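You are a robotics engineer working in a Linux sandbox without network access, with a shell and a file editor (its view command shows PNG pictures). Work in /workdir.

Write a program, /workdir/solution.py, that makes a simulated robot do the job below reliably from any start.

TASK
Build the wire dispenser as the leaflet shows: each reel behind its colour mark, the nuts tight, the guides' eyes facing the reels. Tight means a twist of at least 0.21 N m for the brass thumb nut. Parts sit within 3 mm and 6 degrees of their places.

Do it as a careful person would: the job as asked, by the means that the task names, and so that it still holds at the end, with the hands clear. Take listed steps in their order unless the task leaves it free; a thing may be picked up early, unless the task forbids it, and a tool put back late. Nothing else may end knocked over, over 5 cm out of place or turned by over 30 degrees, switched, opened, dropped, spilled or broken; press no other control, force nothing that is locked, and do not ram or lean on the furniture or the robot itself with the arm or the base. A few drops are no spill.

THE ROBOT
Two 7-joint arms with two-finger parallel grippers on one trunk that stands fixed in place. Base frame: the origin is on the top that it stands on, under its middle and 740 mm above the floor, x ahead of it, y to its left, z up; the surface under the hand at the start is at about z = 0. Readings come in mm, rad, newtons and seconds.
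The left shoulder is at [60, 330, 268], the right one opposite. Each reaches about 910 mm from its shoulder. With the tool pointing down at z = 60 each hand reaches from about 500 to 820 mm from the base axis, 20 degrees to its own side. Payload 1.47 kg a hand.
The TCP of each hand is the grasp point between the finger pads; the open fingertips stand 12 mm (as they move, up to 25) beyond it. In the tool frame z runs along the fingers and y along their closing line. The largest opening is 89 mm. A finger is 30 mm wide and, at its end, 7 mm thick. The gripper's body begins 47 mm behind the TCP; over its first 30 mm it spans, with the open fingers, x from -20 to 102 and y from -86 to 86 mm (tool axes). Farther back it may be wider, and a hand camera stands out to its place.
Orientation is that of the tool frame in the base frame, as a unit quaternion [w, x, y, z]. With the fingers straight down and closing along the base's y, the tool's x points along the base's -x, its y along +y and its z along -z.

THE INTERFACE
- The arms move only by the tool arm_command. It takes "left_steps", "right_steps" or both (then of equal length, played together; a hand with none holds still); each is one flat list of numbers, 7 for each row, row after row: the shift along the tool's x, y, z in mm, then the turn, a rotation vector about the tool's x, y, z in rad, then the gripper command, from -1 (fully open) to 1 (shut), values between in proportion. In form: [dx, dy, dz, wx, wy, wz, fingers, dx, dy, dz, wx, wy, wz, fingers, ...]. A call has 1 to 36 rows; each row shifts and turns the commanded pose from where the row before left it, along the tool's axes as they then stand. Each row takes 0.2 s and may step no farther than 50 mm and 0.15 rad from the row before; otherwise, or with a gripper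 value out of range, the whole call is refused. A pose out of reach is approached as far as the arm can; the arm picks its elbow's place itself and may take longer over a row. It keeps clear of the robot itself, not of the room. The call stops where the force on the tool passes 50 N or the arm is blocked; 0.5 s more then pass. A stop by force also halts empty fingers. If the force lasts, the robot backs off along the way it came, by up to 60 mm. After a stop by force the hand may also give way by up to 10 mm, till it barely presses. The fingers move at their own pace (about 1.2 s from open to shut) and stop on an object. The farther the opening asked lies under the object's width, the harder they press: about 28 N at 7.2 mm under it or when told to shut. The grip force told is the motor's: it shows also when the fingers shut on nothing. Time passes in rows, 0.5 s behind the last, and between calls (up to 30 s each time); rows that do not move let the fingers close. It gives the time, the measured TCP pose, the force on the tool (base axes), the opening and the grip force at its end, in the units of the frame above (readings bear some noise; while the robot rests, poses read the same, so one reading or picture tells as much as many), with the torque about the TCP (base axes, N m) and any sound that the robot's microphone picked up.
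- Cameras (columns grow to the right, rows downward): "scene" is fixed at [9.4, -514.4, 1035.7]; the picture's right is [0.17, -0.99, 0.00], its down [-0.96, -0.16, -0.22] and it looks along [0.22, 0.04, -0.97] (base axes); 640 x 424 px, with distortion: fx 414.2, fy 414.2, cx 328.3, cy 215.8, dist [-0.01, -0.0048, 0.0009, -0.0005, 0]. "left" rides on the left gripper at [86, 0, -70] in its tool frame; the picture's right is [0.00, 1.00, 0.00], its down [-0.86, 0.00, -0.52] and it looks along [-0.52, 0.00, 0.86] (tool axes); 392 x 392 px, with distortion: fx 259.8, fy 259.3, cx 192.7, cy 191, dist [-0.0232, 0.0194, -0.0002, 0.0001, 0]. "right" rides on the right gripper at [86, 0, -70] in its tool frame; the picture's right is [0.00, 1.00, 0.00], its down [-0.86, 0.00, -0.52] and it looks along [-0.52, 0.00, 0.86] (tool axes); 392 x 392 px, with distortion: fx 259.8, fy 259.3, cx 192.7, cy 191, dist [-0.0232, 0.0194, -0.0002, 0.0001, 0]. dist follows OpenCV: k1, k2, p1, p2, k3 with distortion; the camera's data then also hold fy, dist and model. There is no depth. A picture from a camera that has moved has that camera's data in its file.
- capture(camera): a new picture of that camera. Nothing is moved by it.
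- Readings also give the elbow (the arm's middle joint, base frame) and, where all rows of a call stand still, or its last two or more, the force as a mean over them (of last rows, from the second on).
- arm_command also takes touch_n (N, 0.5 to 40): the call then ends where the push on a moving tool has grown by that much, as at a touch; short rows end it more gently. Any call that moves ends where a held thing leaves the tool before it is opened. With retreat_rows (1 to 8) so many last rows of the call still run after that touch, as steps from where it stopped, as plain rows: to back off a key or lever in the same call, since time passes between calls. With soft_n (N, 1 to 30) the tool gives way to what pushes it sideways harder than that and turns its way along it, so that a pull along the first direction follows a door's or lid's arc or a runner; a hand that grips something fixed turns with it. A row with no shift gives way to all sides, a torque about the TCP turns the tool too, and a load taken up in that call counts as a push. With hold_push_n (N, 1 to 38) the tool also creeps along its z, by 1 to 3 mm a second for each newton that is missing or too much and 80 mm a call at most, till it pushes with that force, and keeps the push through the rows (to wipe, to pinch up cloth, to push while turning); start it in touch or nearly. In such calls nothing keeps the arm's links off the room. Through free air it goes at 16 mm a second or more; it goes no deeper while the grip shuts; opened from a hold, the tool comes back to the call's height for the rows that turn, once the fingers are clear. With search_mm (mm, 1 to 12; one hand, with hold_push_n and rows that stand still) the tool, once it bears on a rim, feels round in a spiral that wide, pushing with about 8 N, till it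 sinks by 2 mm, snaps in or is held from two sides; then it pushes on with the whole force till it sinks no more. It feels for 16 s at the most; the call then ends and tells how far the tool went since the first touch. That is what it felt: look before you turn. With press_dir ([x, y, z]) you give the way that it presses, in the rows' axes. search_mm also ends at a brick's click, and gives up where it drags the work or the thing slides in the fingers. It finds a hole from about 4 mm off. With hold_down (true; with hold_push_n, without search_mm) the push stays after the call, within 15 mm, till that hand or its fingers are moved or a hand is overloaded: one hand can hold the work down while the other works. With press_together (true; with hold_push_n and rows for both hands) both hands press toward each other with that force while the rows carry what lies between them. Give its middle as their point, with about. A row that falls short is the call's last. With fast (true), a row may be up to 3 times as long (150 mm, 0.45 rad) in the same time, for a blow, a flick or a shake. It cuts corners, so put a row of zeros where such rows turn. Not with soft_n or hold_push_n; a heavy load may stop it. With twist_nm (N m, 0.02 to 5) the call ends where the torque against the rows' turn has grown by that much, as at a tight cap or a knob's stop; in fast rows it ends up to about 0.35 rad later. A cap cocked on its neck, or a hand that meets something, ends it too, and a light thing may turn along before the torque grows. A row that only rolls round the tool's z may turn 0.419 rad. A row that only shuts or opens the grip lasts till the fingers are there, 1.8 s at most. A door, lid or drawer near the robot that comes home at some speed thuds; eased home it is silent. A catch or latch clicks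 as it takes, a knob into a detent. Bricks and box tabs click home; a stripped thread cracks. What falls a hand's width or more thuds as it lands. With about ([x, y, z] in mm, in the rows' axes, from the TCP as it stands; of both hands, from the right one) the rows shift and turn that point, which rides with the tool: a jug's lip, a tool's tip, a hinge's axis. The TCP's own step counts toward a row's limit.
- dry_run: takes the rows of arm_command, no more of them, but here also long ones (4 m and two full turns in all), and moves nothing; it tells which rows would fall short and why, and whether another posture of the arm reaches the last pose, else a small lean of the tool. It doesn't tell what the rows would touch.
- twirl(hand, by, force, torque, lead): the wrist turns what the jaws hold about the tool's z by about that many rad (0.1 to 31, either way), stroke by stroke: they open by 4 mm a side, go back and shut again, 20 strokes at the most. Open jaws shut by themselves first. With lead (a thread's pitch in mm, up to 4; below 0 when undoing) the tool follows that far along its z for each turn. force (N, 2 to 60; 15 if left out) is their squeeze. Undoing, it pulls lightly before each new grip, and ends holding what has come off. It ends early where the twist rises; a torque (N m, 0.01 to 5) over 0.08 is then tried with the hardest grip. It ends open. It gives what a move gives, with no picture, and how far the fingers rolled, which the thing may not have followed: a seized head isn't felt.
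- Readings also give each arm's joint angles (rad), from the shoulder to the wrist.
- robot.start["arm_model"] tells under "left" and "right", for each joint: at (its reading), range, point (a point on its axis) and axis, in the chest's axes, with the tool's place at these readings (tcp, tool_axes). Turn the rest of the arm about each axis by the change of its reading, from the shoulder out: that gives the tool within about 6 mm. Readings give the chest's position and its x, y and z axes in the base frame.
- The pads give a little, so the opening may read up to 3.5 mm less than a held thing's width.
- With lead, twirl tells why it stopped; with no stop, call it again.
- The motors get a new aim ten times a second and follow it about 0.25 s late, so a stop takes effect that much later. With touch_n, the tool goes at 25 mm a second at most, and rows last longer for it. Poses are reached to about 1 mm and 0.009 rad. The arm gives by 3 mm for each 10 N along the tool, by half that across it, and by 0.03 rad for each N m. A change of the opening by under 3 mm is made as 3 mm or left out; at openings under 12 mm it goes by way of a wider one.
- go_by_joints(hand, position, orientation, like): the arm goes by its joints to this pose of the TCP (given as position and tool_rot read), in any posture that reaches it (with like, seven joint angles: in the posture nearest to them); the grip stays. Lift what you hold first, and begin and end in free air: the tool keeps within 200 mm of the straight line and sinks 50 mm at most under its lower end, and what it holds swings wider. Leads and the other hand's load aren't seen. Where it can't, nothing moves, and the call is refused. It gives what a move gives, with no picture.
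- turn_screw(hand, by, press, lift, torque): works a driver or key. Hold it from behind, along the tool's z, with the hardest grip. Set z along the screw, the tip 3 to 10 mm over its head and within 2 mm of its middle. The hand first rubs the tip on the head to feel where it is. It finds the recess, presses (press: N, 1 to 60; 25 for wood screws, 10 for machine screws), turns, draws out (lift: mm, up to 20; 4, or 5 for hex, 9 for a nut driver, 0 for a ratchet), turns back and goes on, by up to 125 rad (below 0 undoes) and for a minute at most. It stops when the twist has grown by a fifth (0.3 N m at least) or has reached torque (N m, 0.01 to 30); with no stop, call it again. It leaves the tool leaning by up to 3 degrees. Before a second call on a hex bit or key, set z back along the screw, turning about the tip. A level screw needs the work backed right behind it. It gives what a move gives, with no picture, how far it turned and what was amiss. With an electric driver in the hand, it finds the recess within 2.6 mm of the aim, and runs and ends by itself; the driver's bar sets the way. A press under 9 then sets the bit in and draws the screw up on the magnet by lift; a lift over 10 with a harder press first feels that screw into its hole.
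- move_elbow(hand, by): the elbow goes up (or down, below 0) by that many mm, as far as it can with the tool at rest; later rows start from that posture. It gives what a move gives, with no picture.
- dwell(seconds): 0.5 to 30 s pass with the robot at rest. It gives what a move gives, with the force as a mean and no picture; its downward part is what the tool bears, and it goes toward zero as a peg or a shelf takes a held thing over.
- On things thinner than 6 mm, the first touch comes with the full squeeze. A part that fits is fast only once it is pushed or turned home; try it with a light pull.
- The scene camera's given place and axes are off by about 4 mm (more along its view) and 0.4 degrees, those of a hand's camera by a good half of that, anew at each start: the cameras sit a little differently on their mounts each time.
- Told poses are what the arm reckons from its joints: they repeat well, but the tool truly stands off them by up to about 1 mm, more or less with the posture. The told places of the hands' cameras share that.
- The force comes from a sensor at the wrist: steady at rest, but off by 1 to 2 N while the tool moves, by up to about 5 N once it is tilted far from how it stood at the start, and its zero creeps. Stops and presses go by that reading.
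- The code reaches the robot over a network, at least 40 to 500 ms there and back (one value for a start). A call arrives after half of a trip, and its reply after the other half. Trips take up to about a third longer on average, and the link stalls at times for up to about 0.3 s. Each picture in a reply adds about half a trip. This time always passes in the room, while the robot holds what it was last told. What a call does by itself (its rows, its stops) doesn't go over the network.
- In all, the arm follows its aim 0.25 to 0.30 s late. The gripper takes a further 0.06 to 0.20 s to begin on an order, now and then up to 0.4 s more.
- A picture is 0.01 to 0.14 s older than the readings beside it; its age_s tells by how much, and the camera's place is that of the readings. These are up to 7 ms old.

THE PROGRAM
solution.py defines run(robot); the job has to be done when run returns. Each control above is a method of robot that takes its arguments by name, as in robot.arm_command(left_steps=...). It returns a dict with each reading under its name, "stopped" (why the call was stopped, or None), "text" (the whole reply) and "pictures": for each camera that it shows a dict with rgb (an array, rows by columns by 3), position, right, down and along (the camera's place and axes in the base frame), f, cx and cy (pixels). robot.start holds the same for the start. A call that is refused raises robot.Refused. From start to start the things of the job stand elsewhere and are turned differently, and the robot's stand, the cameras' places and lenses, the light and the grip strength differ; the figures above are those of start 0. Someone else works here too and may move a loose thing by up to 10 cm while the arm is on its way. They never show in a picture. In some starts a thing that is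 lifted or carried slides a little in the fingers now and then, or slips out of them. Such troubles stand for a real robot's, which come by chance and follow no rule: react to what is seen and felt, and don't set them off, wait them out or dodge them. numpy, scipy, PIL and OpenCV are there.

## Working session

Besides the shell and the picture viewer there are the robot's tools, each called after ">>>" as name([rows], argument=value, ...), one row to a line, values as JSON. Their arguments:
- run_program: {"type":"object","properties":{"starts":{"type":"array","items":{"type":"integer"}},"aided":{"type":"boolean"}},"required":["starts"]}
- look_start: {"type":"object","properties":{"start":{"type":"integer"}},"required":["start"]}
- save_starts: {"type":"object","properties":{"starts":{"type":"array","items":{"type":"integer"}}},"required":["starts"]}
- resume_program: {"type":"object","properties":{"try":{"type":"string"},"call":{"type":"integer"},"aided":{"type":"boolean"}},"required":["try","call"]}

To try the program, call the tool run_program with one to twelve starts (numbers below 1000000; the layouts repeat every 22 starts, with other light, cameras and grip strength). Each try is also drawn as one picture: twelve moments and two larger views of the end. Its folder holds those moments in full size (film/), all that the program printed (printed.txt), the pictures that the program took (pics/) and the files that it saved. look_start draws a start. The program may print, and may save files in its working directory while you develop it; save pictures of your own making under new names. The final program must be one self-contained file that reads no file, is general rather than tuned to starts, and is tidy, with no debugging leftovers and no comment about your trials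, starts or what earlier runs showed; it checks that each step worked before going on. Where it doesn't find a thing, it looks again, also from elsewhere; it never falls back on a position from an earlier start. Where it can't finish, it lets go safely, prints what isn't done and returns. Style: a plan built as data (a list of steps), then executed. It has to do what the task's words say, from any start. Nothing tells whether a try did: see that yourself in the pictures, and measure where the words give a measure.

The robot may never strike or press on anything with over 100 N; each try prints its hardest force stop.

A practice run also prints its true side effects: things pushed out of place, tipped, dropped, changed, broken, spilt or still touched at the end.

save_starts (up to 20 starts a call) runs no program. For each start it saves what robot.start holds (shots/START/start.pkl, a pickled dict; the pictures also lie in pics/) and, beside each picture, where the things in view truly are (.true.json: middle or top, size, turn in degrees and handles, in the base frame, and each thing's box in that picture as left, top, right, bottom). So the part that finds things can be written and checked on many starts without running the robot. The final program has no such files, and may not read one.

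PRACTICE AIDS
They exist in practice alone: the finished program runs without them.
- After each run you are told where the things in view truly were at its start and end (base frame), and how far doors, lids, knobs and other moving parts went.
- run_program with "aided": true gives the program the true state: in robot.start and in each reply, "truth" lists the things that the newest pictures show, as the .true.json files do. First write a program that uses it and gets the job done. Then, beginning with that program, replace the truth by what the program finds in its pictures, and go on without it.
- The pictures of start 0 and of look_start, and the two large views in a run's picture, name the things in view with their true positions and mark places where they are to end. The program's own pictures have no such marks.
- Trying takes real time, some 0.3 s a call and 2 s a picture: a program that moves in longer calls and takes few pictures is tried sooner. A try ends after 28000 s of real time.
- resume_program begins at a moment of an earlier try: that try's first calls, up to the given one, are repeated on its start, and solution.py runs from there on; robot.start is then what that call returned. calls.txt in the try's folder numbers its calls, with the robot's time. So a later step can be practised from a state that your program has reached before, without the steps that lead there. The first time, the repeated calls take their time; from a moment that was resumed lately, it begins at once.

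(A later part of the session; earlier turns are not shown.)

```bash
cd /workdir && cat dev/w0_head.py dev/w1_geo.py dev/w2_things.py dev/w3_arm.py
```

```text
"""Builds the wire dispenser with the right arm and its hand camera.

Lengths are in mm and angles in degrees, in the robot's base frame. A pose of the hand is
[x, y, z, azimuth, lean]: the TCP, the way the camera's side of the hand points, and how far
the wrist leans toward that side.
"""
import copy
import functools
import itertools
import math
from dataclasses import dataclass, field, replace

import cv2
import numpy as np
from scipy import ndimage, signal
from scipy.spatial.transform import Rotation

UP = np.array([0.0, 0.0, 1.0])


class Trouble(Exception):
    """An action did not work; the step that it belongs to may be tried again."""


class Slipped(Trouble):
    """The held part has left the fingers."""


# ---------------------------------------------------------------- geometry

RIM = np.array([[math.cos(angle), math.sin(angle)] for angle in np.arange(32) * math.pi / 16])


def rotation(vector):
    return Rotation.from_rotvec(vector).as_matrix()


def turned(degrees):
    return rotation(UP * math.radians(degrees))


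def unit(v):
    return v / np.linalg.norm(v, axis=-1, keepdims=True)


def heading(degrees):
    return np.array([math.cos(math.radians(degrees)), math.sin(math.radians(degrees)), 0.0])


def bearing(v):
    return math.degrees(math.atan2(v[1], v[0]))


def wrap(degrees, period=360):
    return (degrees + period / 2) % period - period / 2


def apart(a, b):
    """Distance as seen from above."""
    return math.hypot(a[0] - b[0], a[1] - b[1])


def tool_axes(azimuth, lean=0.0):
    return turned(azimuth) @ np.diag([1.0, -1.0, -1.0]) @ rotation([0, -math.radians(lean), 0])


def raised(pose, z):
    return np.r_[pose[:2], z, pose[3:]]


def slab(start, step, half):
    """Where along start + t * step a coordinate enters and leaves -half..half."""
    step = np.where(np.abs(step) < 1e-9, 1e-9, step)
    a, b = (-half - start) / step, (half - start) / step
    return np.minimum(a, b), np.maximum(a, b)


def outside(over):
    """Signed distance from a solid, given how far a point lies beyond each pair of its faces."""
    return np.linalg.norm(np.maximum(over, 0), axis=-1) + np.minimum(over.max(-1), 0)


class Box:
    def __init__(self, middle, axes, half):
        self.middle, self.axes, self.half = np.asarray(middle, float), axes, np.asarray(half, float)
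        self.reach, self.girth = np.linalg.norm(self.half), self.half[:2].max()

    def hides(self, eye, points):
        enter, leave = slab((eye - self.middle) @ self.axes, (points - eye) @ self.axes, self.half)
        enter, leave = enter.max(-1), leave.min(-1)
        return (enter < leave) & (leave > 0) & (enter < 0.998)

    def distance(self, points):
        return outside(np.abs((points - self.middle) @ self.axes) - self.half)

    def hull(self):
        return self.middle + (CORNERS * self.half) @ self.axes.T

    def surface(self, spacing):
        ticks = [np.linspace(-h, h, math.ceil(2 * h / spacing) + 1) for h in self.half]
        grid = np.stack(np.meshgrid(*ticks), -1).reshape(-1, 3)
        return self.middle + grid[(np.abs(grid) > self.half - 1e-6).any(1)] @ self.axes.T


class Cylinder:
    def __init__(self, foot, axis, radius, height):
        self.axis, self.radius, self.half = np.asarray(axis, float), radius, height / 2
        self.middle = np.asarray(foot, float) + self.axis * self.half
        self.reach, self.girth = math.hypot(radius, self.half), radius

    def split(self, vectors):
        along = vectors @ self.axis
        return along, vectors - np.multiply.outer(along, self.axis)

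    def hides(self, eye, points):
        (start_z, start), (step_z, step) = self.split(eye - self.middle), self.split(points - eye)
        a = np.maximum((step * step).sum(-1), 1e-9)
        nearest = -(step @ start) / a
        room = nearest ** 2 - (start @ start - self.radius ** 2) / a
        enter, leave = slab(start_z, step_z, self.half)
        root = np.sqrt(np.maximum(room, 0))
        enter, leave = np.maximum(enter, nearest - root), np.minimum(leave, nearest + root)
        return (room > 0) & (enter < leave) & (leave > 0) & (enter < 0.998)

    def distance(self, points):
        along, across = self.split(points - self.middle)
        return outside(np.stack([np.abs(along) - self.half, np.linalg.norm(across, axis=-1) - self.radius], -1))

    def hull(self):
        across = unit(self.split(np.eye(3)[np.argmin(np.abs(self.axis))])[1])
        rim = self.middle + self.radius * RIM @ [across, np.cross(self.axis, across)]
        return np.vstack([rim - self.half * self.axis, rim + self.half * self.axis])


def clearance(points, solids, enough=25.0):
    """The least distance between the points and the solids, or enough where it is more."""
    least = enough
    for solid in solids:
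        near = points[np.linalg.norm(points - solid.middle, axis=1) < solid.reach + least]
        if len(near):
            least = min(least, solid.distance(near).min())
    return least


# ---------------------------------------------------------------- the kit

PLATE_TOP, SPINDLE_TOP, SOCKET_TOP = 12.0, 91.0, 24.3
LANES = (-88.0, 0.0, 88.0)                      # along the base; each has a spindle, a mark and a socket
SPINDLE_ROW, MARK_ROW, SOCKET_ROW = 28.0, -19.0, -46.0
RACK_FLOOR = 4.0                                # a guide's foot stands this high in its rack
THREAD_LENGTH = 7.0                             # a nut is run down this far
THREAD_PITCH = 1.25


@dataclass(frozen=True)
class Kind:
    """A sort of part, standing as it does in the dispenser; heights count from its foot."""
    name: str
    colour: str
    tiers: tuple        # (radius, bottom, top) of the cylinders that it is made of
    bore: float         # radius
    width: float        # between the fingers
    tips: float         # how far down the fingertips go to take it
    seat: float         # height of its foot in the dispenser

    @property
    def height(self):
        return self.tiers[-1][2]

    @property
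    def radius(self):
        return max(tier[0] for tier in self.tiers)


BRAKE = Kind('brake hub', 'black', ((21, 0, 10), (7.25, 10, 18)), 4.3, 42, 2, 12)
REELS = {colour: Kind(colour + ' wire reel', colour, ((27.8, 0, 3), (25, 3, 43), (27.8, 43, 46)), 8.1, 56, 18, 22)
         for colour in ('yellow', 'white', 'blue')}
CLAMP = Kind('clamp hub', 'red', ((7.25, 0, 8), (16.6, 8, 18)), 4.3, 34, 9, 60)
NUT = Kind('brass thumb nut', 'brass', ((7.25, 0, 4), (14.8, 4, 13), (14.2, 13, 14)), 4.1, 30, 4, 78)
GUIDE = Kind('wire guide', 'white', ((8, 0, 33), (10, 33, 53)), 3.6, 11, 32, 12)
KIT = {**{kind: 1 for kind in REELS.values()}, GUIDE: 3, BRAKE: 3, CLAMP: 3, NUT: 3}


@dataclass(eq=False)
class Thing:
    """Where a rigid thing is: its z axis runs up from its foot."""
    foot: np.ndarray
    axes: np.ndarray

    @property
    def yaw(self):
        return bearing(self.axes[:, 0])

    def world(self, points):
        return self.foot + np.asarray(points, float) @ self.axes.T

    def moved(self, shift, axes=np.eye(3)):
        return replace(self, foot=shift + axes @ self.foot, axes=axes @ self.axes)


@dataclass(eq=False)
class Part(Thing):
    """A guide's eye looks along its y axis; all other parts are round."""
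    kind: Kind

    @property
    def middle(self):
        return self.world(UP * self.kind.height / 2)

    @property
    def tilt(self):
        return math.degrees(math.acos(np.clip(self.axes[2, 2], -1, 1)))

    @property
    def hull(self):
        return np.vstack([solid.hull() for solid in self.solids()])

    @property
    def bulk(self):
        """The solid that the part is best held by."""
        return self.solids()[1] if self.kind in REELS.values() else max(self.solids(), key=lambda solid: solid.girth)

    @property
    def lowest(self):
        return self.hull[:, 2].min()

    def solids(self):
        if self.kind is GUIDE:
            return [Box(self.world([0, 0, 17]), self.axes, [5.5, 5.5, 17]),
                    Cylinder(self.world([0, -5.5, 43]), self.axes[:, 1], 10, 11)]
        return [Cylinder(self.world(UP * bottom), self.axes[:, 2], radius, top - bottom)
                for radius, bottom, top in self.kind.tiers]

    def outline(self, view):
        """Of a guide that stands in a socket only the ring shows clearly."""
        socketed = self.kind is GUIDE and self.tilt < 20 and self.foot[2] < SOCKET_TOP - 5
        return view.silhouette(self.solids()[1:] if socketed else self.solids())

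    def edges(self, view):
        """The outline, the rims round the bore where it faces the camera, and the upper face of a lying guide."""
        edges = [self.outline(view)]
        drum = self.solids()[1] if self.kind is GUIDE else Cylinder(self.foot, self.axes[:, 2], 0, self.kind.height)
        facing = unit(view.place - drum.middle) @ drum.axis
        if abs(facing) > 0.5:
            end, rim = drum.middle + np.sign(facing) * drum.half * drum.axis, self.kind.tiers[-int(facing > 0)][0]
            for radius in [self.kind.bore] + [rim] * (rim < 8):
                edges.append(view.silhouette([Cylinder(end, drum.axis, radius, 0)], radius / 6))
        if self.kind is GUIDE and self.tilt > 45:
            side = np.eye(3)[np.argmax(np.abs(self.axes[2, :2]))]
            middle = self.world([0, 0, 16.5] + 5.5 * side * np.sign(self.axes[2] @ side))
            edges.append(view.silhouette([Box(middle, self.axes, [5.5, 5.5, 16.5] * (1 - side))], 1.0))
        return np.hstack(edges)


class Base(Thing):
    """The dispenser's base: x runs along the row of lanes, y from the sockets to the spindles."""

    def seat(self, kind, lane):
        """A part of this kind in its place."""
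        row = SOCKET_ROW if kind is GUIDE else SPINDLE_ROW
        return Part(self.world([LANES[lane], row, kind.seat]), self.axes, kind)

    def mark(self, lane):
        return Box(self.world([LANES[lane], MARK_ROW, PLATE_TOP]), self.axes, [20.05, 7.03, 0.01])

    @property
    def plate(self):
        return Box(self.world([0, 0, 5.5]), self.axes, [124.6, 59.55, 5.5])

    def solids(self):
        solids = [self.plate]
        for u in LANES:
            solids.append(Cylinder(self.world([u, SPINDLE_ROW, PLATE_TOP]), UP, 4.5, SPINDLE_TOP - PLATE_TOP))
            solids.append(Box(self.world([u, SOCKET_ROW, SOCKET_TOP - 6]), self.axes, [10.5, 10.5, 6]))
        return solids

    def edges(self, view):
        """The edges of the marks, of the sockets' holes and of the plate's top."""
        holes = [Box(self.world([u, SOCKET_ROW, SOCKET_TOP]), self.axes, [6.05, 6.05, 0]) for u in LANES]
        plate = Box(self.world([0, 0, PLATE_TOP - 1]), self.axes, [124.6, 59.55, 0])
        faces = [(self.mark(lane), 3) for lane in range(3)] + [(hole, 3) for hole in holes] + [(plate, 8)]
        return np.hstack([view.silhouette([face], spacing) for face, spacing in faces])


@dataclass
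class Bench:
    """What is known of the things on the table."""
    base: Base = None
    marks: tuple = ()                               # each lane's colour
    loose: list = field(default_factory=list)       # parts that wait to be taken
    fitted: list = field(default_factory=list)      # (kind, lane) of the parts in the dispenser
    rack: list = field(default_factory=list)        # solids of the black rack that the guides stand in
    leaflet: list = field(default_factory=list)     # its solid

    def parts(self, but=None):
        """All parts, but for one loose or fitted one."""
        return ([part for part in self.loose if part is not but]
                + [self.base.seat(*entry) for entry in self.fitted if entry != but])

    def missing(self, kind):
        return KIT[kind] - sum(part.kind is kind for part in self.parts())

    def solids(self, but=None):
        """The plate first, then all the rest."""
        parts = [solid for part in self.parts(but) for solid in part.solids()]
        return self.base.solids() + self.rack + self.leaflet + parts

    def alike(self, colour, but=None):
        """The solids that could be taken for a part of a colour."""
        colours = ('yellow', 'brass') if colour in ('yellow', 'brass') else (colour,)
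        marks = [self.base.mark(lane) for lane, mark in enumerate(self.marks) if mark in colours]
        parts = [solid for part in self.parts(but) if part.kind.colour in colours for solid in part.solids()]
        return self.base.solids()[1:] + self.rack * (colour == 'black') + self.leaflet + marks + parts


# ---------------------------------------------------------------- the arm

OPEN = 88.8
CRUISE = 165.0          # height of the TCP at which any held part passes over the dispenser
COLUMN_ROOM = 72.0      # the robot keeps its hand this far from the axis of its column
INNER_RADIUS = 215.0    # nearer to the column than about this, the wrist has to be turned over
POSTURES = [[-0.46, -0.9, -0.32, 2.7, -0.26, 1.32, 1.84],       # joint angles from the usual posture ...
            [-0.7, -0.6, -0.3, 2.8, 0.2, 0.2, 1.4],
            [-0.4, -0.72, -0.4, 2.75, 2.4, -0.35, -0.7],
            [0.37, -0.52, -0.88, 2.34, 2.72, -1.19, -0.98]]     # ... to that with the wrist turned over


def fingertip(opening):
    """How far the fingertips stand beyond the TCP: they swing on 55 mm links."""
    return math.sqrt(55.0 ** 2 - (opening / 2 - 8.9) ** 2) - 30.0


def span(x, y, z):
    """A box in the tool's frame from its three ranges."""
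    low, high = np.array([x, y, z], float).T
    return Box((low + high) / 2, np.eye(3), np.abs(high - low) / 2)


def finger_boxes(opening):
    half, tip = opening / 2, fingertip(opening)
    return [span((-16, 16), (side * half, side * min(half + thick, 86)), (tip - back, tip - front))
            for side in (-1, 1) for thick, front, back in ((7.5, 0, 12), (14, 12, 45), (30, 45, 60), (50, 60, 95))]


@functools.lru_cache(maxsize=None)
def hand_points(opening):
    """Points all over the fingers, the gripper's body, its camera and the wrist, in the tool's frame."""
    bulk = [span((-38, 38), (-53, 53), (-160, -90)), span((-57, -28), (-19, 19), (-122, -82)),
            span((75, 110), (-16, 16), (-100, -60)), span((38, 85), (-8, 8), (-128, -88)),
            span((-42, 42), (-42, 42), (-300, -160))]
    near = finger_boxes(opening) + [span((-28, 28), (-53, 53), (-90, -47))]
    return np.vstack([box.surface(6) for box in near] + [box.surface(15) for box in bulk])


def hand_at(pose, opening):
    return pose[:3] + hand_points(round(opening)) @ tool_axes(*pose[3:]).T


class Arm:
    """The right arm. It keeps track of the commanded pose, since rows are steps from there."""

    def __init__(self, robot):
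        self.robot, self.reading = robot, robot.start
        self.column = np.array(robot.start['arm_model']['right']['point'][0]) * [1, 1, 0]
        self.fingers = -1.0
        self.tall = []          # solids that reach up to the hand as it cruises
        self.aim = self.position, self.axes

    @property
    def position(self):
        return np.array(self.reading['right_position'], float)

    @property
    def axes(self):
        return Rotation.from_quat(np.roll(self.reading['right_tool_rot'], -1)).as_matrix()

    @property
    def pose(self):
        axes = self.axes
        return np.r_[self.position, bearing(axes[:, 1]) + 90, -math.degrees(math.asin(axes[2, 0]))]

    @property
    def opening(self):
        return self.reading['right_grip_width']

    @property
    def flipped(self):
        return self.reading['right_joint angles'][5] < 0

    def radius(self, point):
        return apart(point, self.column)

    def rows(self, poses, step, turn=0.14):
        """Rows from the commanded pose through the given ones, and a last one at rest."""
        rows, (place, axes) = [], self.aim
        for pose in poses:
            shift = pose[:3] - place
            twist = Rotation.from_matrix(axes.T @ tool_axes(*pose[3:])).as_rotvec()
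            count = max(1, math.ceil(max(np.linalg.norm(shift) / step, np.linalg.norm(twist) / turn)))
            for _ in range(count):
                rows.append([*(shift @ axes / count), *(twist / count), self.fingers])
                axes = axes @ rotation(twist / count)
            place = pose[:3]
        return rows + [[0.0] * 6 + [self.fingers]]

    def command(self, rows, **options):
        """Plays rows; True where they all ran."""
        for first in range(0, len(rows), 36):
            steps = np.ravel(rows[first:first + 36]).tolist()
            self.reading = self.robot.arm_command(right_steps=steps, **options)
            if 'left the tool' in str(self.reading['stopped']):
                self.aim = self.position, self.axes
                raise Slipped('the part has left the fingers')
            if self.reading['stopped'] or 'out of reach' in self.reading['text']:
                return False
        return True

    def move(self, *poses, step=45.0, **options):
        """Goes through the poses in straight lines; True where it got to the last."""
        arrived = self.command(self.rows(poses, step), **options)
        goal = poses[-1][:3].copy(), tool_axes(*poses[-1][3:])
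        if arrived:
            self.aim = goal
        elif np.allclose(goal[1], self.aim[1], atol=1e-3) and 'as far along' in str(self.reading['stopped']):
            self.aim = self.position, goal[1]
        else:
            self.aim = self.position, self.axes
        return arrived

    def settle(self, pose):
        """Goes to a near pose and takes out what the readings show it to be off by."""
        self.move(pose)
        for _ in range(2):
            if np.linalg.norm(self.position - pose[:3]) > 0.7:
                self.aim = self.position, self.aim[1]
                self.move(pose)

    def reaches(self, poses):
        steps = np.ravel(self.rows(poses, step=200.0, turn=0.6)).tolist()
        return 'fall short' not in self.robot.dry_run(right_steps=steps)['text']

    def grip(self, opening):
        self.fingers = float(np.clip(1 - 2 * opening / OPEN, -1, 1))
        self.command([[0.0] * 6 + [self.fingers]])

    def rise(self, z=CRUISE):
        """Straight up, where the hand is lower than z."""
        place, axes = self.aim
        if place[2] < z - 2:
            self.move(np.r_[place[:2], z, self.pose[3:]])

    def feel_in(self, force, search):
        """Presses down, feeling round for the hole; True where the held part has sunk in or is held in it."""
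        self.command([[0.0] * 6 + [self.fingers]] * 3, hold_push_n=force, search_mm=search,
                     press_dir=(-UP @ self.aim[1]).tolist())
        self.aim = self.position, self.axes
        return 'held from two sides' in str(self.reading['stopped'])

    def twirl(self, **options):
        self.reading = self.robot.twirl(hand='right', **options)
        self.aim = self.position, self.axes
        self.fingers = float(np.clip(1 - 2 * self.opening / OPEN, -1, 1))

    def swing_to(self, pose):
        """The turn about the column and the hand's own turn that lead to a pose, and the last joint's angle there."""
        swing = wrap(bearing(pose[:3] - self.column) - bearing(self.position - self.column))
        now = math.degrees(self.reading['right_joint angles'][6])
        then = wrap(now - (pose[3] - self.pose[3] - swing))
        return swing, swing + now - then, then

    def route(self, pose):
        """Poses that lead round the column to a pose at cruising height or above."""
        start = self.pose
        swing, turn, _ = self.swing_to(pose)
        radii = self.radius(start), self.radius(pose)
        count = math.ceil(max(apart(start, pose) / 45, abs(start[2] - pose[2]) / 45, abs(turn) / 24,
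                              abs(start[4] - pose[4]) / 16, 0.1))
        poses = []
        for share in np.arange(1, count) / count:
            bulge = min(1.0, 4 * share * (1 - share) * abs(turn) / 60)
            radius = radii[0] + share * (radii[1] - radii[0])
            radius += bulge * (max(radius, INNER_RADIUS) - radius)
            place = self.column + radius * heading(bearing(start[:3] - self.column) + share * swing)
            z, lean = start[[2, 4]] + share * (pose[[2, 4]] - start[[2, 4]])
            poses.append(np.r_[place[:2], z, start[3] + share * turn, lean])
        return poses + [pose]

    def tool_at(self, angles):
        """The TCP and the tool's axes at these joint angles."""
        model = self.robot.start['arm_model']['right']
        place, axes = np.array(model['tcp'], float), np.array(model['tool_axes'], float).T
        for point, axis, angle in reversed(list(zip(model['point'], model['axis'], np.subtract(angles, model['at'])))):
            turn = rotation(unit(np.array(axis, float)) * angle)
            place, axes = point + turn @ (place - point), turn @ axes
        chest = np.array(self.reading['chest axes'], float).T
        return self.reading['chest position'] + chest @ place, chest @ axes

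    def take_posture(self, flipped):
        """Goes to a free place beside the column and there turns the wrist over, or back."""
        postures = POSTURES if flipped else POSTURES[::-1]
        home = self.tool_at(POSTURES[0])[0]
        self.rise()
        self.move(*self.route(np.r_[home, self.pose[3] + self.swing_to(np.r_[home, 0])[0], 0]))
        for angles in postures[-1:] if flipped == self.flipped else postures:
            place, axes = self.tool_at(angles)
            turn = Rotation.from_matrix(axes)
            try:
                self.reading = self.robot.go_by_joints(hand='right', position=place.tolist(), like=angles,
                                                       orientation=np.roll(turn.as_quat(), 1).tolist())
                self.aim = place, turn.as_matrix()
            except self.robot.Refused:
                continue

    def must_flip(self, point):
        """Whether the elbow cannot fold far enough to bring the TCP there in the usual posture."""
        return self.radius(point) < INNER_RADIUS - 0.4 * max(0.0, point[2] - 65)

    def postures(self, flipped):
        """Brings the arm into one posture after another, the one asked for first; None asks for neither."""
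        if flipped in (None, self.flipped):
            yield
        for posture in (bool(flipped), not flipped):
            self.take_posture(posture)
            yield

    def travel(self, pose, then=()):
        """Goes to a pose in free air from which the poses in then are in reach; False where they are not."""
        self.rise()
        route = self.route(pose)
        room = min(clearance(hand_at(way, self.opening), self.tall) for way in route)
        if room < 1 or not self.reaches(route + list(then)):
            return False
        if not self.move(*route):
            raise Trouble('the arm was stopped on its way')
        return True

    def park_other(self):
        """Moves the left hand out of the way, to its own side."""
        goal = np.array([330.0, 230.0, 380.0])
        axes = Rotation.from_quat(np.roll(self.reading['left_tool_rot'], -1)).as_matrix()
        shift = (goal - self.reading['left_position']) @ axes
        count = math.ceil(np.linalg.norm(shift) / 45) + 1
        self.reading = self.robot.arm_command(left_steps=[*(shift / count).tolist(), 0.0, 0.0, 0.0, -1.0] * count)
```

```bash
cd /workdir && cat dev/w4_view.py dev/w5_find.py
```

```text
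# ---------------------------------------------------------------- pictures

TABLE_GREEN = np.array([0.77, 1.0, 0.88], np.float32)


def ramp(value, none, full):
    return np.clip((value - none) / (full - none), 0, 1)


def colour_maps(rgb):
    """How much each pixel looks like each colour, from 0 to 1; the table's green tells the light."""
    hue, saturation, value = cv2.split(cv2.cvtColor(rgb / 255, cv2.COLOR_RGB2HSV))
    green = (np.abs(hue - 148) < 38) & (saturation > 0.15) & (value > 0.2)
    light = np.median(rgb[green], axis=0) if green.sum() > 500 else 110 * TABLE_GREEN
    colour = TABLE_GREEN * (cv2.GaussianBlur(rgb, (0, 0), 0.7) + 4) / (light + 4)
    red, blue = np.log(colour[..., 0] / colour[..., 1]), np.log(colour[..., 2] / colour[..., 1])
    bright = colour.max(-1)
    plain = ramp(red, -0.2, -0.1) * ramp(red, 0.3, 0.15) * ramp(blue, -0.4, -0.25) * ramp(blue, 0.25, 0.12)
    gold = ramp(blue, -0.25, -0.45) * ramp(red, 0.65, 0.5) * ramp(red, -0.22, -0.12)
    glare = ramp(rgb[..., 1], 235, 250)
    return {'black': plain * ramp(bright, 1.0, 0.7), 'white': plain * ramp(bright, 0.6, 1.0),
            'yellow': gold, 'brass': np.maximum(gold, glare),
            'red': ramp(red, 0.2, 0.45) * ramp(blue, -0.6, -0.35), 'blue': ramp(blue, 0.1, 0.3),
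            'table': ramp(red, -0.1, -0.2) * ramp(blue, 0.1, 0.0),
            'plain': plain, 'pale': np.log(colour[..., 0]) + 3 * (red - blue), 'dark': -np.log(bright)}


class View:
    """One picture of the hand camera, with the tool's pose and the camera's corrected place."""

    def __init__(self, picture, reading, mount):
        self.rgb = picture['rgb'].astype(np.float32)
        self.colours = colour_maps(self.rgb)
        self.focal = np.array([picture['f'], picture.get('fy', picture['f'])], float)
        self.centre = np.array([picture['cx'], picture['cy']], float)
        self.dist = np.array(picture.get('dist', np.zeros(5)), float)
        left, _, right = np.linalg.svd(np.array([picture['right'], picture['down'], picture['along']], float))
        self.told_axes, self.told_place = left @ right, np.array(picture['position'], float)
        self.set_mount(mount)
        self.tcp = np.array(reading['right_position'], float)
        self.tool = Rotation.from_quat(np.roll(reading['right_tool_rot'], -1)).as_matrix()
        half, tip = max(reading['right_grip_width'], 0) / 2, fingertip(reading['right_grip_width'])
        boxes = [span((-x, x), (side * (half + y0), side * (half + y1)), (tip + z0, tip + z1)) for side in (-1, 1)
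                 for x, y0, y1, z0, z1 in ((16.5, 0, 9, -42, 1.5), (16.5, 2, 17, -48, -18), (19, 2, 45, -75, -42))]
        self.fingers = [Box(self.tcp + self.tool @ box.middle, self.tool, box.half) for box in boxes]

    def set_mount(self, mount):
        """mount: the camera's shift and turn against its told place, in its own axes."""
        self.place = self.told_place + mount[:3] @ self.told_axes
        self.axes = rotation(np.radians(mount[3:])) @ self.told_axes

    def project(self, points):
        local = (points - self.place) @ self.axes.T
        flat = np.clip(local[..., :2] / np.maximum(local[..., 2:], 1.0), -2, 2)
        x, y = flat[..., 0], flat[..., 1]
        k1, k2, p1, p2, k3 = self.dist
        r2 = x * x + y * y
        radial = 1 + r2 * (k1 + r2 * (k2 + r2 * k3))
        bent = np.stack([x * radial + 2 * p1 * x * y + p2 * (r2 + 2 * x * x),
                         y * radial + p1 * (r2 + 2 * y * y) + 2 * p2 * x * y], -1)
        return bent * self.focal + self.centre

    def sees(self, points, solids=()):
        """Which points lie in the picture with neither a finger nor one of the solids before them."""
        pixels = self.project(points)
        seen = np.all((pixels > 4) & (pixels < np.array(self.rgb.shape[1::-1]) - 5), -1)
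        for solid in [*self.fingers, *solids]:
            seen[seen] = ~solid.hides(self.place, points[seen])
        return seen

    def likeness(self, colour, points):
        """How much of a colour shows at a two-dimensional array of points."""
        return cv2.remap(self.colours[colour], self.project(points).astype(np.float32), None, cv2.INTER_LINEAR)

    def covered(self, solids):
        """Which pixels show one of the solids."""
        height, width = self.rgb.shape[:2]
        pixels = np.dstack(np.meshgrid(np.arange(0.5, width, 2), np.arange(0.5, height, 2)))
        lens = np.vstack([np.c_[np.diag(self.focal), self.centre], UP])
        flat = cv2.undistortPoints(pixels.reshape(-1, 1, 2), lens, self.dist)[:, 0]
        rays = unit(np.c_[flat, np.ones(len(flat))] @ self.axes)
        hit = np.zeros(len(rays), bool)
        for solid in solids:
            way = solid.middle - self.place
            near = (rays @ way) ** 2 > way @ way - solid.reach ** 2
            hit[near] |= solid.hides(self.place, self.place + 2000 * rays[near])
        return cv2.resize(hit.reshape(pixels.shape[:2]).astype(np.uint8), (width, height)) > 0

    def without(self, colour, alike, plate):
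        """This view with a colour unknown wherever a known thing may show it, and told from the grey of the plate."""
        known = ndimage.binary_dilation(self.covered(self.fingers + alike), iterations=2)
        on_plate = ndimage.binary_dilation(self.covered([plate]), iterations=2)
        likeness, plain = self.colours[colour], self.colours['plain']
        bare = on_plate & ~known & (plain > 0.5)
        if colour in ('white', 'black') and bare.sum() > 50:
            level = self.colours['pale' if colour == 'white' else 'dark']
            likeness = np.where(on_plate, plain * ramp(level - np.median(level[bare]), 0.15, 0.5), likeness)
        view = copy.copy(self)
        view.colours = {colour: np.where(known, np.float32('nan'), likeness)}
        return view

    def silhouette(self, solids, spacing=2.0):
        """Points on the outline that solids show together, and beside each a point just outside it."""
        points, beside = [], []
        for solid in solids:
            corners = solid.hull()
            corners = corners[cv2.convexHull(self.project(corners).astype(np.float32), returnPoints=False)[:, 0]]
            sides = np.roll(corners, -1, axis=0) - corners
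            lengths = np.linalg.norm(sides, axis=1) + 1e-9
            ends = np.cumsum(lengths)
            along = np.arange(spacing / 2, ends[-1], spacing)
            side = np.searchsorted(ends, along)
            rim = corners[side] + sides[side] * (1 - (ends[side] - along) / lengths[side])[:, None]
            outward = unit(np.cross(sides[side], rim - self.place))
            behind = self.place + 2 * (rim + outward - self.place)
            free = ~np.any([other.hides(self.place, behind) for other in solids], axis=0)
            points.append(rim[free])
            beside.append(rim[free] + 0.1 * outward[free])
        return np.array([np.vstack(points), np.vstack(beside)])

    def across(self, outline, image, offsets):
        """An outline's pixels, its outward normals there, and an image's values at offsets along these."""
        pixels, beside = self.project(outline)
        normals = unit(beside - pixels)
        lines = (pixels[:, None] + normals[:, None] * offsets[:, None]).astype(np.float32)
        aside = (normals[:, None, ::-1] * [-1, 1]).astype(np.float32)
        values = sum(cv2.remap(image, lines + step * aside, None, cv2.INTER_LINEAR) for step in (-1, 0, 1)) / 3
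        return pixels, normals, values

    def find_edges(self, outline, reach, colour=None):
        """Looks across an outline, up to reach pixels, for the step out of a colour, or else for any step.

        Returns the normals, how far along them the steps lie from the picture's corner, and which are clear.
        """
        offsets = np.arange(-reach - 1.5, reach + 1.51, 0.5)
        pixels, normals, values = self.across(outline, self.colours[colour] if colour else self.rgb, offsets)
        steps = values[:, :-4] - values[:, 4:]
        steps = 30 * np.fmax(steps, 0) if colour else np.linalg.norm(steps, axis=-1)
        before, step, after, offsets = steps[:, :-2], steps[:, 1:-1], steps[:, 2:], offsets[3:-3]
        score = np.sqrt(step) * np.exp(-0.5 * (offsets / reach) ** 2) * (step >= np.maximum(before, after))
        best = np.arange(len(pixels)), np.argmax(score, axis=1)
        shift = 0.25 * (before - after)[best] / np.minimum((before - 2 * step + after)[best], -1e-6)
        places = (pixels * normals).sum(1) + offsets[best[1]] + np.clip(shift, -0.25, 0.25)
        return normals, places, (score[best] > 0) & (step[best] > 7)


def sightings(lines, views, solids):
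    """Each view that shows something of the lines of a thing, with that piece."""
    for view in views:
        outline = lines(view)
        seen = view.sees(outline[0], solids)
        if seen.sum() >= max(8, 0.15 * len(seen)):
            yield view, outline[:, seen]


def match(part, views, solids):
    """How well a part's outline parts its colour from others, from 0 to 1; less where no view shows most of it."""
    steps, most = [0.0], 0.0
    for view, outline in sightings(part.outline, views, solids):
        values = view.across(outline, view.colours[part.kind.colour], np.array([-5.0, -2.0, 2.5]))[2]
        step = values[:, :2].max(1) - values[:, 2]
        steps += list(step[np.isfinite(step)])
        most = max(most, np.isfinite(step).sum() / part.outline(view).shape[1])
    return float(np.mean(steps)) * min(1.0, most / 0.6)


def sharpness(part, view):
    """How strong the steps are at a part's upper and lower edges in a view."""
    edges = part.edges(view)
    _, normals, values = view.across(edges, view.rgb, np.array([-1.0, 1.0]))
    steps = np.linalg.norm(values[:, 0] - values[:, 1], axis=1)
    return np.average(np.log(steps + 3), weights=normals[:, 1] ** 4 * view.sees(edges[0]) + 1e-9)


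def align(thing, views, solids, spread, reaches, colour=None, mount=None):
    """Moves a thing till its outline lies on the edges in the views; the solids hide what is behind them.

    spread: by how much it may be off, along and about x, y and z. Six more numbers let the
    camera's mount change too. Returns the thing and the share of its outline that lies on an edge.
    """
    free = np.flatnonzero(spread)
    centre = thing.middle if isinstance(thing, Part) else thing.foot

    def placed(amounts):
        change = np.zeros(len(spread))
        change[free] = amounts * np.take(spread, free)
        for view in views if mount is not None else ():
            view.set_mount(mount + change[6:])
        turn = rotation(np.radians(change[3:6]))
        return thing.moved(centre - turn @ centre + change[:3], turn), change[6:]

    def misses(amounts):
        now = placed(amounts)[0]
        return np.concatenate([(view.project(now.world(points)) * normals).sum(1) - places
                               for view, points, normals, places in edges])

    amounts, support = np.zeros(len(free)), 0.0
    for reach in reaches:
        now, edges, count = placed(amounts)[0], [], 0
        coarse = colour if reach > 2 else None
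        for view, outline in sightings(now.outline if coarse else now.edges, views, solids):
            normals, places, clear = view.find_edges(outline, reach, coarse)
            edges.append((view, (outline[0, clear] - now.foot) @ now.axes, normals[clear], places[clear]))
            count += len(clear)
        if not count:
            return thing, 0.0
        miss = misses(amounts)
        slope = np.column_stack([(misses(amounts + step) - miss) / 1e-3 for step in 1e-3 * np.eye(len(free))])
        step = np.zeros(len(free))
        for _ in range(8):
            weights = 100 * len(edges) / count / (1 + ((miss + slope @ step) / (0.2 * reach)) ** 2)
            step = -np.linalg.solve(slope.T * weights @ slope + np.eye(len(free)), slope.T * weights @ miss + amounts)
        amounts = amounts + step
        support = np.sum(np.abs(miss + slope @ step) < 0.8) / count
    thing, change = placed(amounts)
    if mount is not None:
        mount += change
    return thing, support


# ---------------------------------------------------------------- finding things

CELL = 3.0
TABLE_EDGE = -30.0      # the table ends a little behind this x
TABLE = np.stack(np.meshgrid(np.arange(-60, 720, CELL), np.arange(-900, 90, CELL), [0], indexing='ij'), -1)[:, :, 0]


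def lattice(*counts):
    """Points a cell apart round the origin, so many to each side along x, y and z."""
    return CELL * np.stack(np.meshgrid(*(np.arange(-count, count + 1) for count in counts), indexing='ij'), -1)


def share(views, colour, points, solids=(), unseen=0.0):
    """How much of a colour the views show at each point of a grid."""
    rows = points.reshape(len(points), -1, 3)
    total, count = np.full(rows.shape[:2], 0.3 * unseen), np.full(rows.shape[:2], 0.3)
    for view in views:
        values = view.likeness(colour, rows)
        seen = view.sees(rows, solids) & np.isfinite(values)
        total += np.where(seen, values, 0)
        count += seen
    return (total / count).astype(np.float32).reshape(points.shape[:-1])


def guess_base(views, solids):
    """The two ways that the base can stand on the plate-sized patch that has table all round it."""
    table = share(views, 'table', TABLE + UP * PLATE_TOP, solids, unseen=0.5)
    window = lattice(52, 52, 0)[:, :, 0]
    guesses = []
    for yaw in range(0, 180, 2):
        beyond = (np.abs(window @ turned(yaw))[..., :2] - [125, 60]).max(-1)
        inside, around = beyond < 0, (beyond > 0) & (beyond < 15)
        score = cv2.filter2D(table, -1, around / around.sum() - inside / inside.sum())
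        guesses.append((score.max(), yaw, TABLE.reshape(-1, 3)[score.argmax()]))
    _, yaw, foot = max(guesses, key=lambda guess: guess[0])
    return [Base(foot, turned(yaw + turn)) for turn in (0, 180)]


def read_marks(base, views):
    """Each lane's colour."""
    def likeness(lane, colour):
        mark = base.mark(lane)
        points = mark.middle + np.outer(np.arange(-15, 16, 3), base.axes[:, 0])
        return np.median(np.concatenate([
            view.colours[colour][tuple(view.project(points[view.sees(points, base.solids()[1:])]).astype(int).T[::-1])]
            for view in views]))

    return max(itertools.permutations(REELS), key=lambda order: sum(map(likeness, range(3), order)))


def find_leaflet(views, solids):
    """The big white sheet that leans back from its lower edge, as a list of one solid or none."""
    white = ndimage.binary_opening(share(views, 'table', TABLE, solids, unseen=1.0) < 0.4, iterations=8)
    labels, count = ndimage.label(white)
    patches = [TABLE[labels == label, :2] for label in range(1, count + 1)]
    if not patches:
        return []
    patch = max(patches, key=lambda cells: len(cells) * (cells[:, 0].mean() > 400))

    def front(yaw):
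        depth, along = (patch @ turned(yaw)[:2, :2]).T
        return depth.min(), along[depth < depth.min() + 12]

    yaw = max(range(-45, 46), key=lambda yaw: len(front(yaw)[1]))
    depth, along = front(yaw)
    axes = turned(yaw) @ rotation([0, math.radians(25), 0])
    edge = turned(yaw) @ [depth - CELL, (along.min() + along.max()) / 2, 0]
    return [Box(edge + axes @ [10, 0, 150], axes, [10, np.ptp(along) / 2 + 30, 150])]


def spots(views, kind, heights, plate):
    """Points at these heights where a patch of a kind's colour and about its size shows, the clearest first."""
    size = kind.radius / CELL
    points = TABLE[:, :, None] + np.outer(heights, UP)
    shown = share(views, kind.colour, points)
    near, wide = (ndimage.gaussian_filter(shown, (spread * size, spread * size, 0)) for spread in (0.5, 1.3))
    borne = (points[..., 2] < kind.height) | (plate.distance(TABLE) < 20)[..., None]
    score = (near - wide) * borne * (points[..., 0] > TABLE_EDGE)
    peaks = (score == ndimage.maximum_filter(score, (round(2 * size),) * 2 + (2 * len(heights),))) & (score > 0.1)
    return points[peaks][np.argsort(-score[peaks])][:12]


def quality_of(found):
    return found[1]


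def rated(guess, views, solids, spread, reaches):
    """A guess aligned with the views, and how well it matches them. The sides of a lying guide show no colour."""
    colour = None if guess.kind is GUIDE and guess.tilt > 20 else guess.kind.colour
    part, support = align(guess, views, solids, spread, reaches, colour)
    return part, math.sqrt(max(0.0, match(part, views, solids)) * support)


def standing(kind, spot, views, solids):
    """A part that stands at a spot as the kit was laid out."""
    if kind is GUIDE:
        guesses = [Part(raised(spot, RACK_FLOOR), turned(yaw), kind) for yaw in (0, 45, 90, 135)]
    else:
        guesses = [Part(raised(spot, 0), np.eye(3), kind)]
    spread = (6, 6, 0, 0, 0, 30 * (kind is GUIDE))
    return max((rated(guess, views, solids, spread, (6, 4, 3, 2, 2)) for guess in guesses), key=quality_of)


def best_place(part, points, shown):
    """A part shifted to where a grid shows its colour on its upper faces and not round them, and how well."""
    cells = lattice(*[round(part.kind.height / 2 / CELL) + 7] * 3)
    depth = np.min([solid.distance(part.middle + cells) for solid in part.solids()], axis=0)
    upper = (depth < 0.5) & (np.roll(depth, -1, axis=2) >= 0.5)
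    around = (depth > 2.5) & (depth < 7) & ndimage.binary_dilation(upper, iterations=3)
    score = signal.fftconvolve(shown, np.flip(upper / upper.sum() - around / around.sum()), 'same')
    score[points[..., 2] - part.middle[2] + part.lowest < -2] = -1
    return part.moved(points.reshape(-1, 3)[score.argmax()] - part.middle), score.max()


def fallen(kind, spot, views, solids, plate):
    """A part that rests near a spot in any way that does not stick in the table or the plate."""
    points = raised(spot, max(spot[2], 30)) + lattice(16, 16, 14)
    shown = share(views, kind.colour, points, solids, unseen=0.4)
    ways = itertools.product((0, 65, 85, 105), (0, 90)) if kind is GUIDE else [(tilt, 0) for tilt in range(0, 181, 30)]
    found = []
    for (tilt, roll), side in itertools.product(ways, (0, 180)):
        guesses = [Part(np.zeros(3), turned(side + yaw) @ rotation([math.radians(tilt), 0, 0]) @ turned(roll), kind)
                   for yaw in range(0, 180, 45 if tilt in (0, 180) else 15 if kind is GUIDE else 30)]
        guess, _ = max((best_place(guess, points, shown) for guess in guesses), key=quality_of)
        part, quality = rated(guess, views, solids, (4, 4, 4, 15, 15, 15), (6, 5, 4, 3, 2, 2))
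        sunk = -min(part.lowest, clearance(part.hull, [plate] + solids * (kind is not GUIDE or part.tilt > 20)))
        found.append((part, quality - 0.1 * max(0.0, sunk - 1.5)))
    part, quality = max(found, key=quality_of)
    return squared(part), quality


def squared(part):
    """A part that is nearly upright made quite so, and stood on what is under it. A reel has no upper end."""
    if part.kind in REELS.values() and part.tilt > 90:
        part = Part(part.world(UP * part.kind.height), part.axes * [1, -1, -1], part.kind)
    if part.tilt < 6:
        part = Part(part.middle - UP * part.kind.height / 2, turned(part.yaw), part.kind)
    floor = 0 if part.lowest < 2.5 else PLATE_TOP if abs(part.lowest - PLATE_TOP) < 2.5 else part.lowest
    return part.moved(UP * (floor - part.lowest))
```

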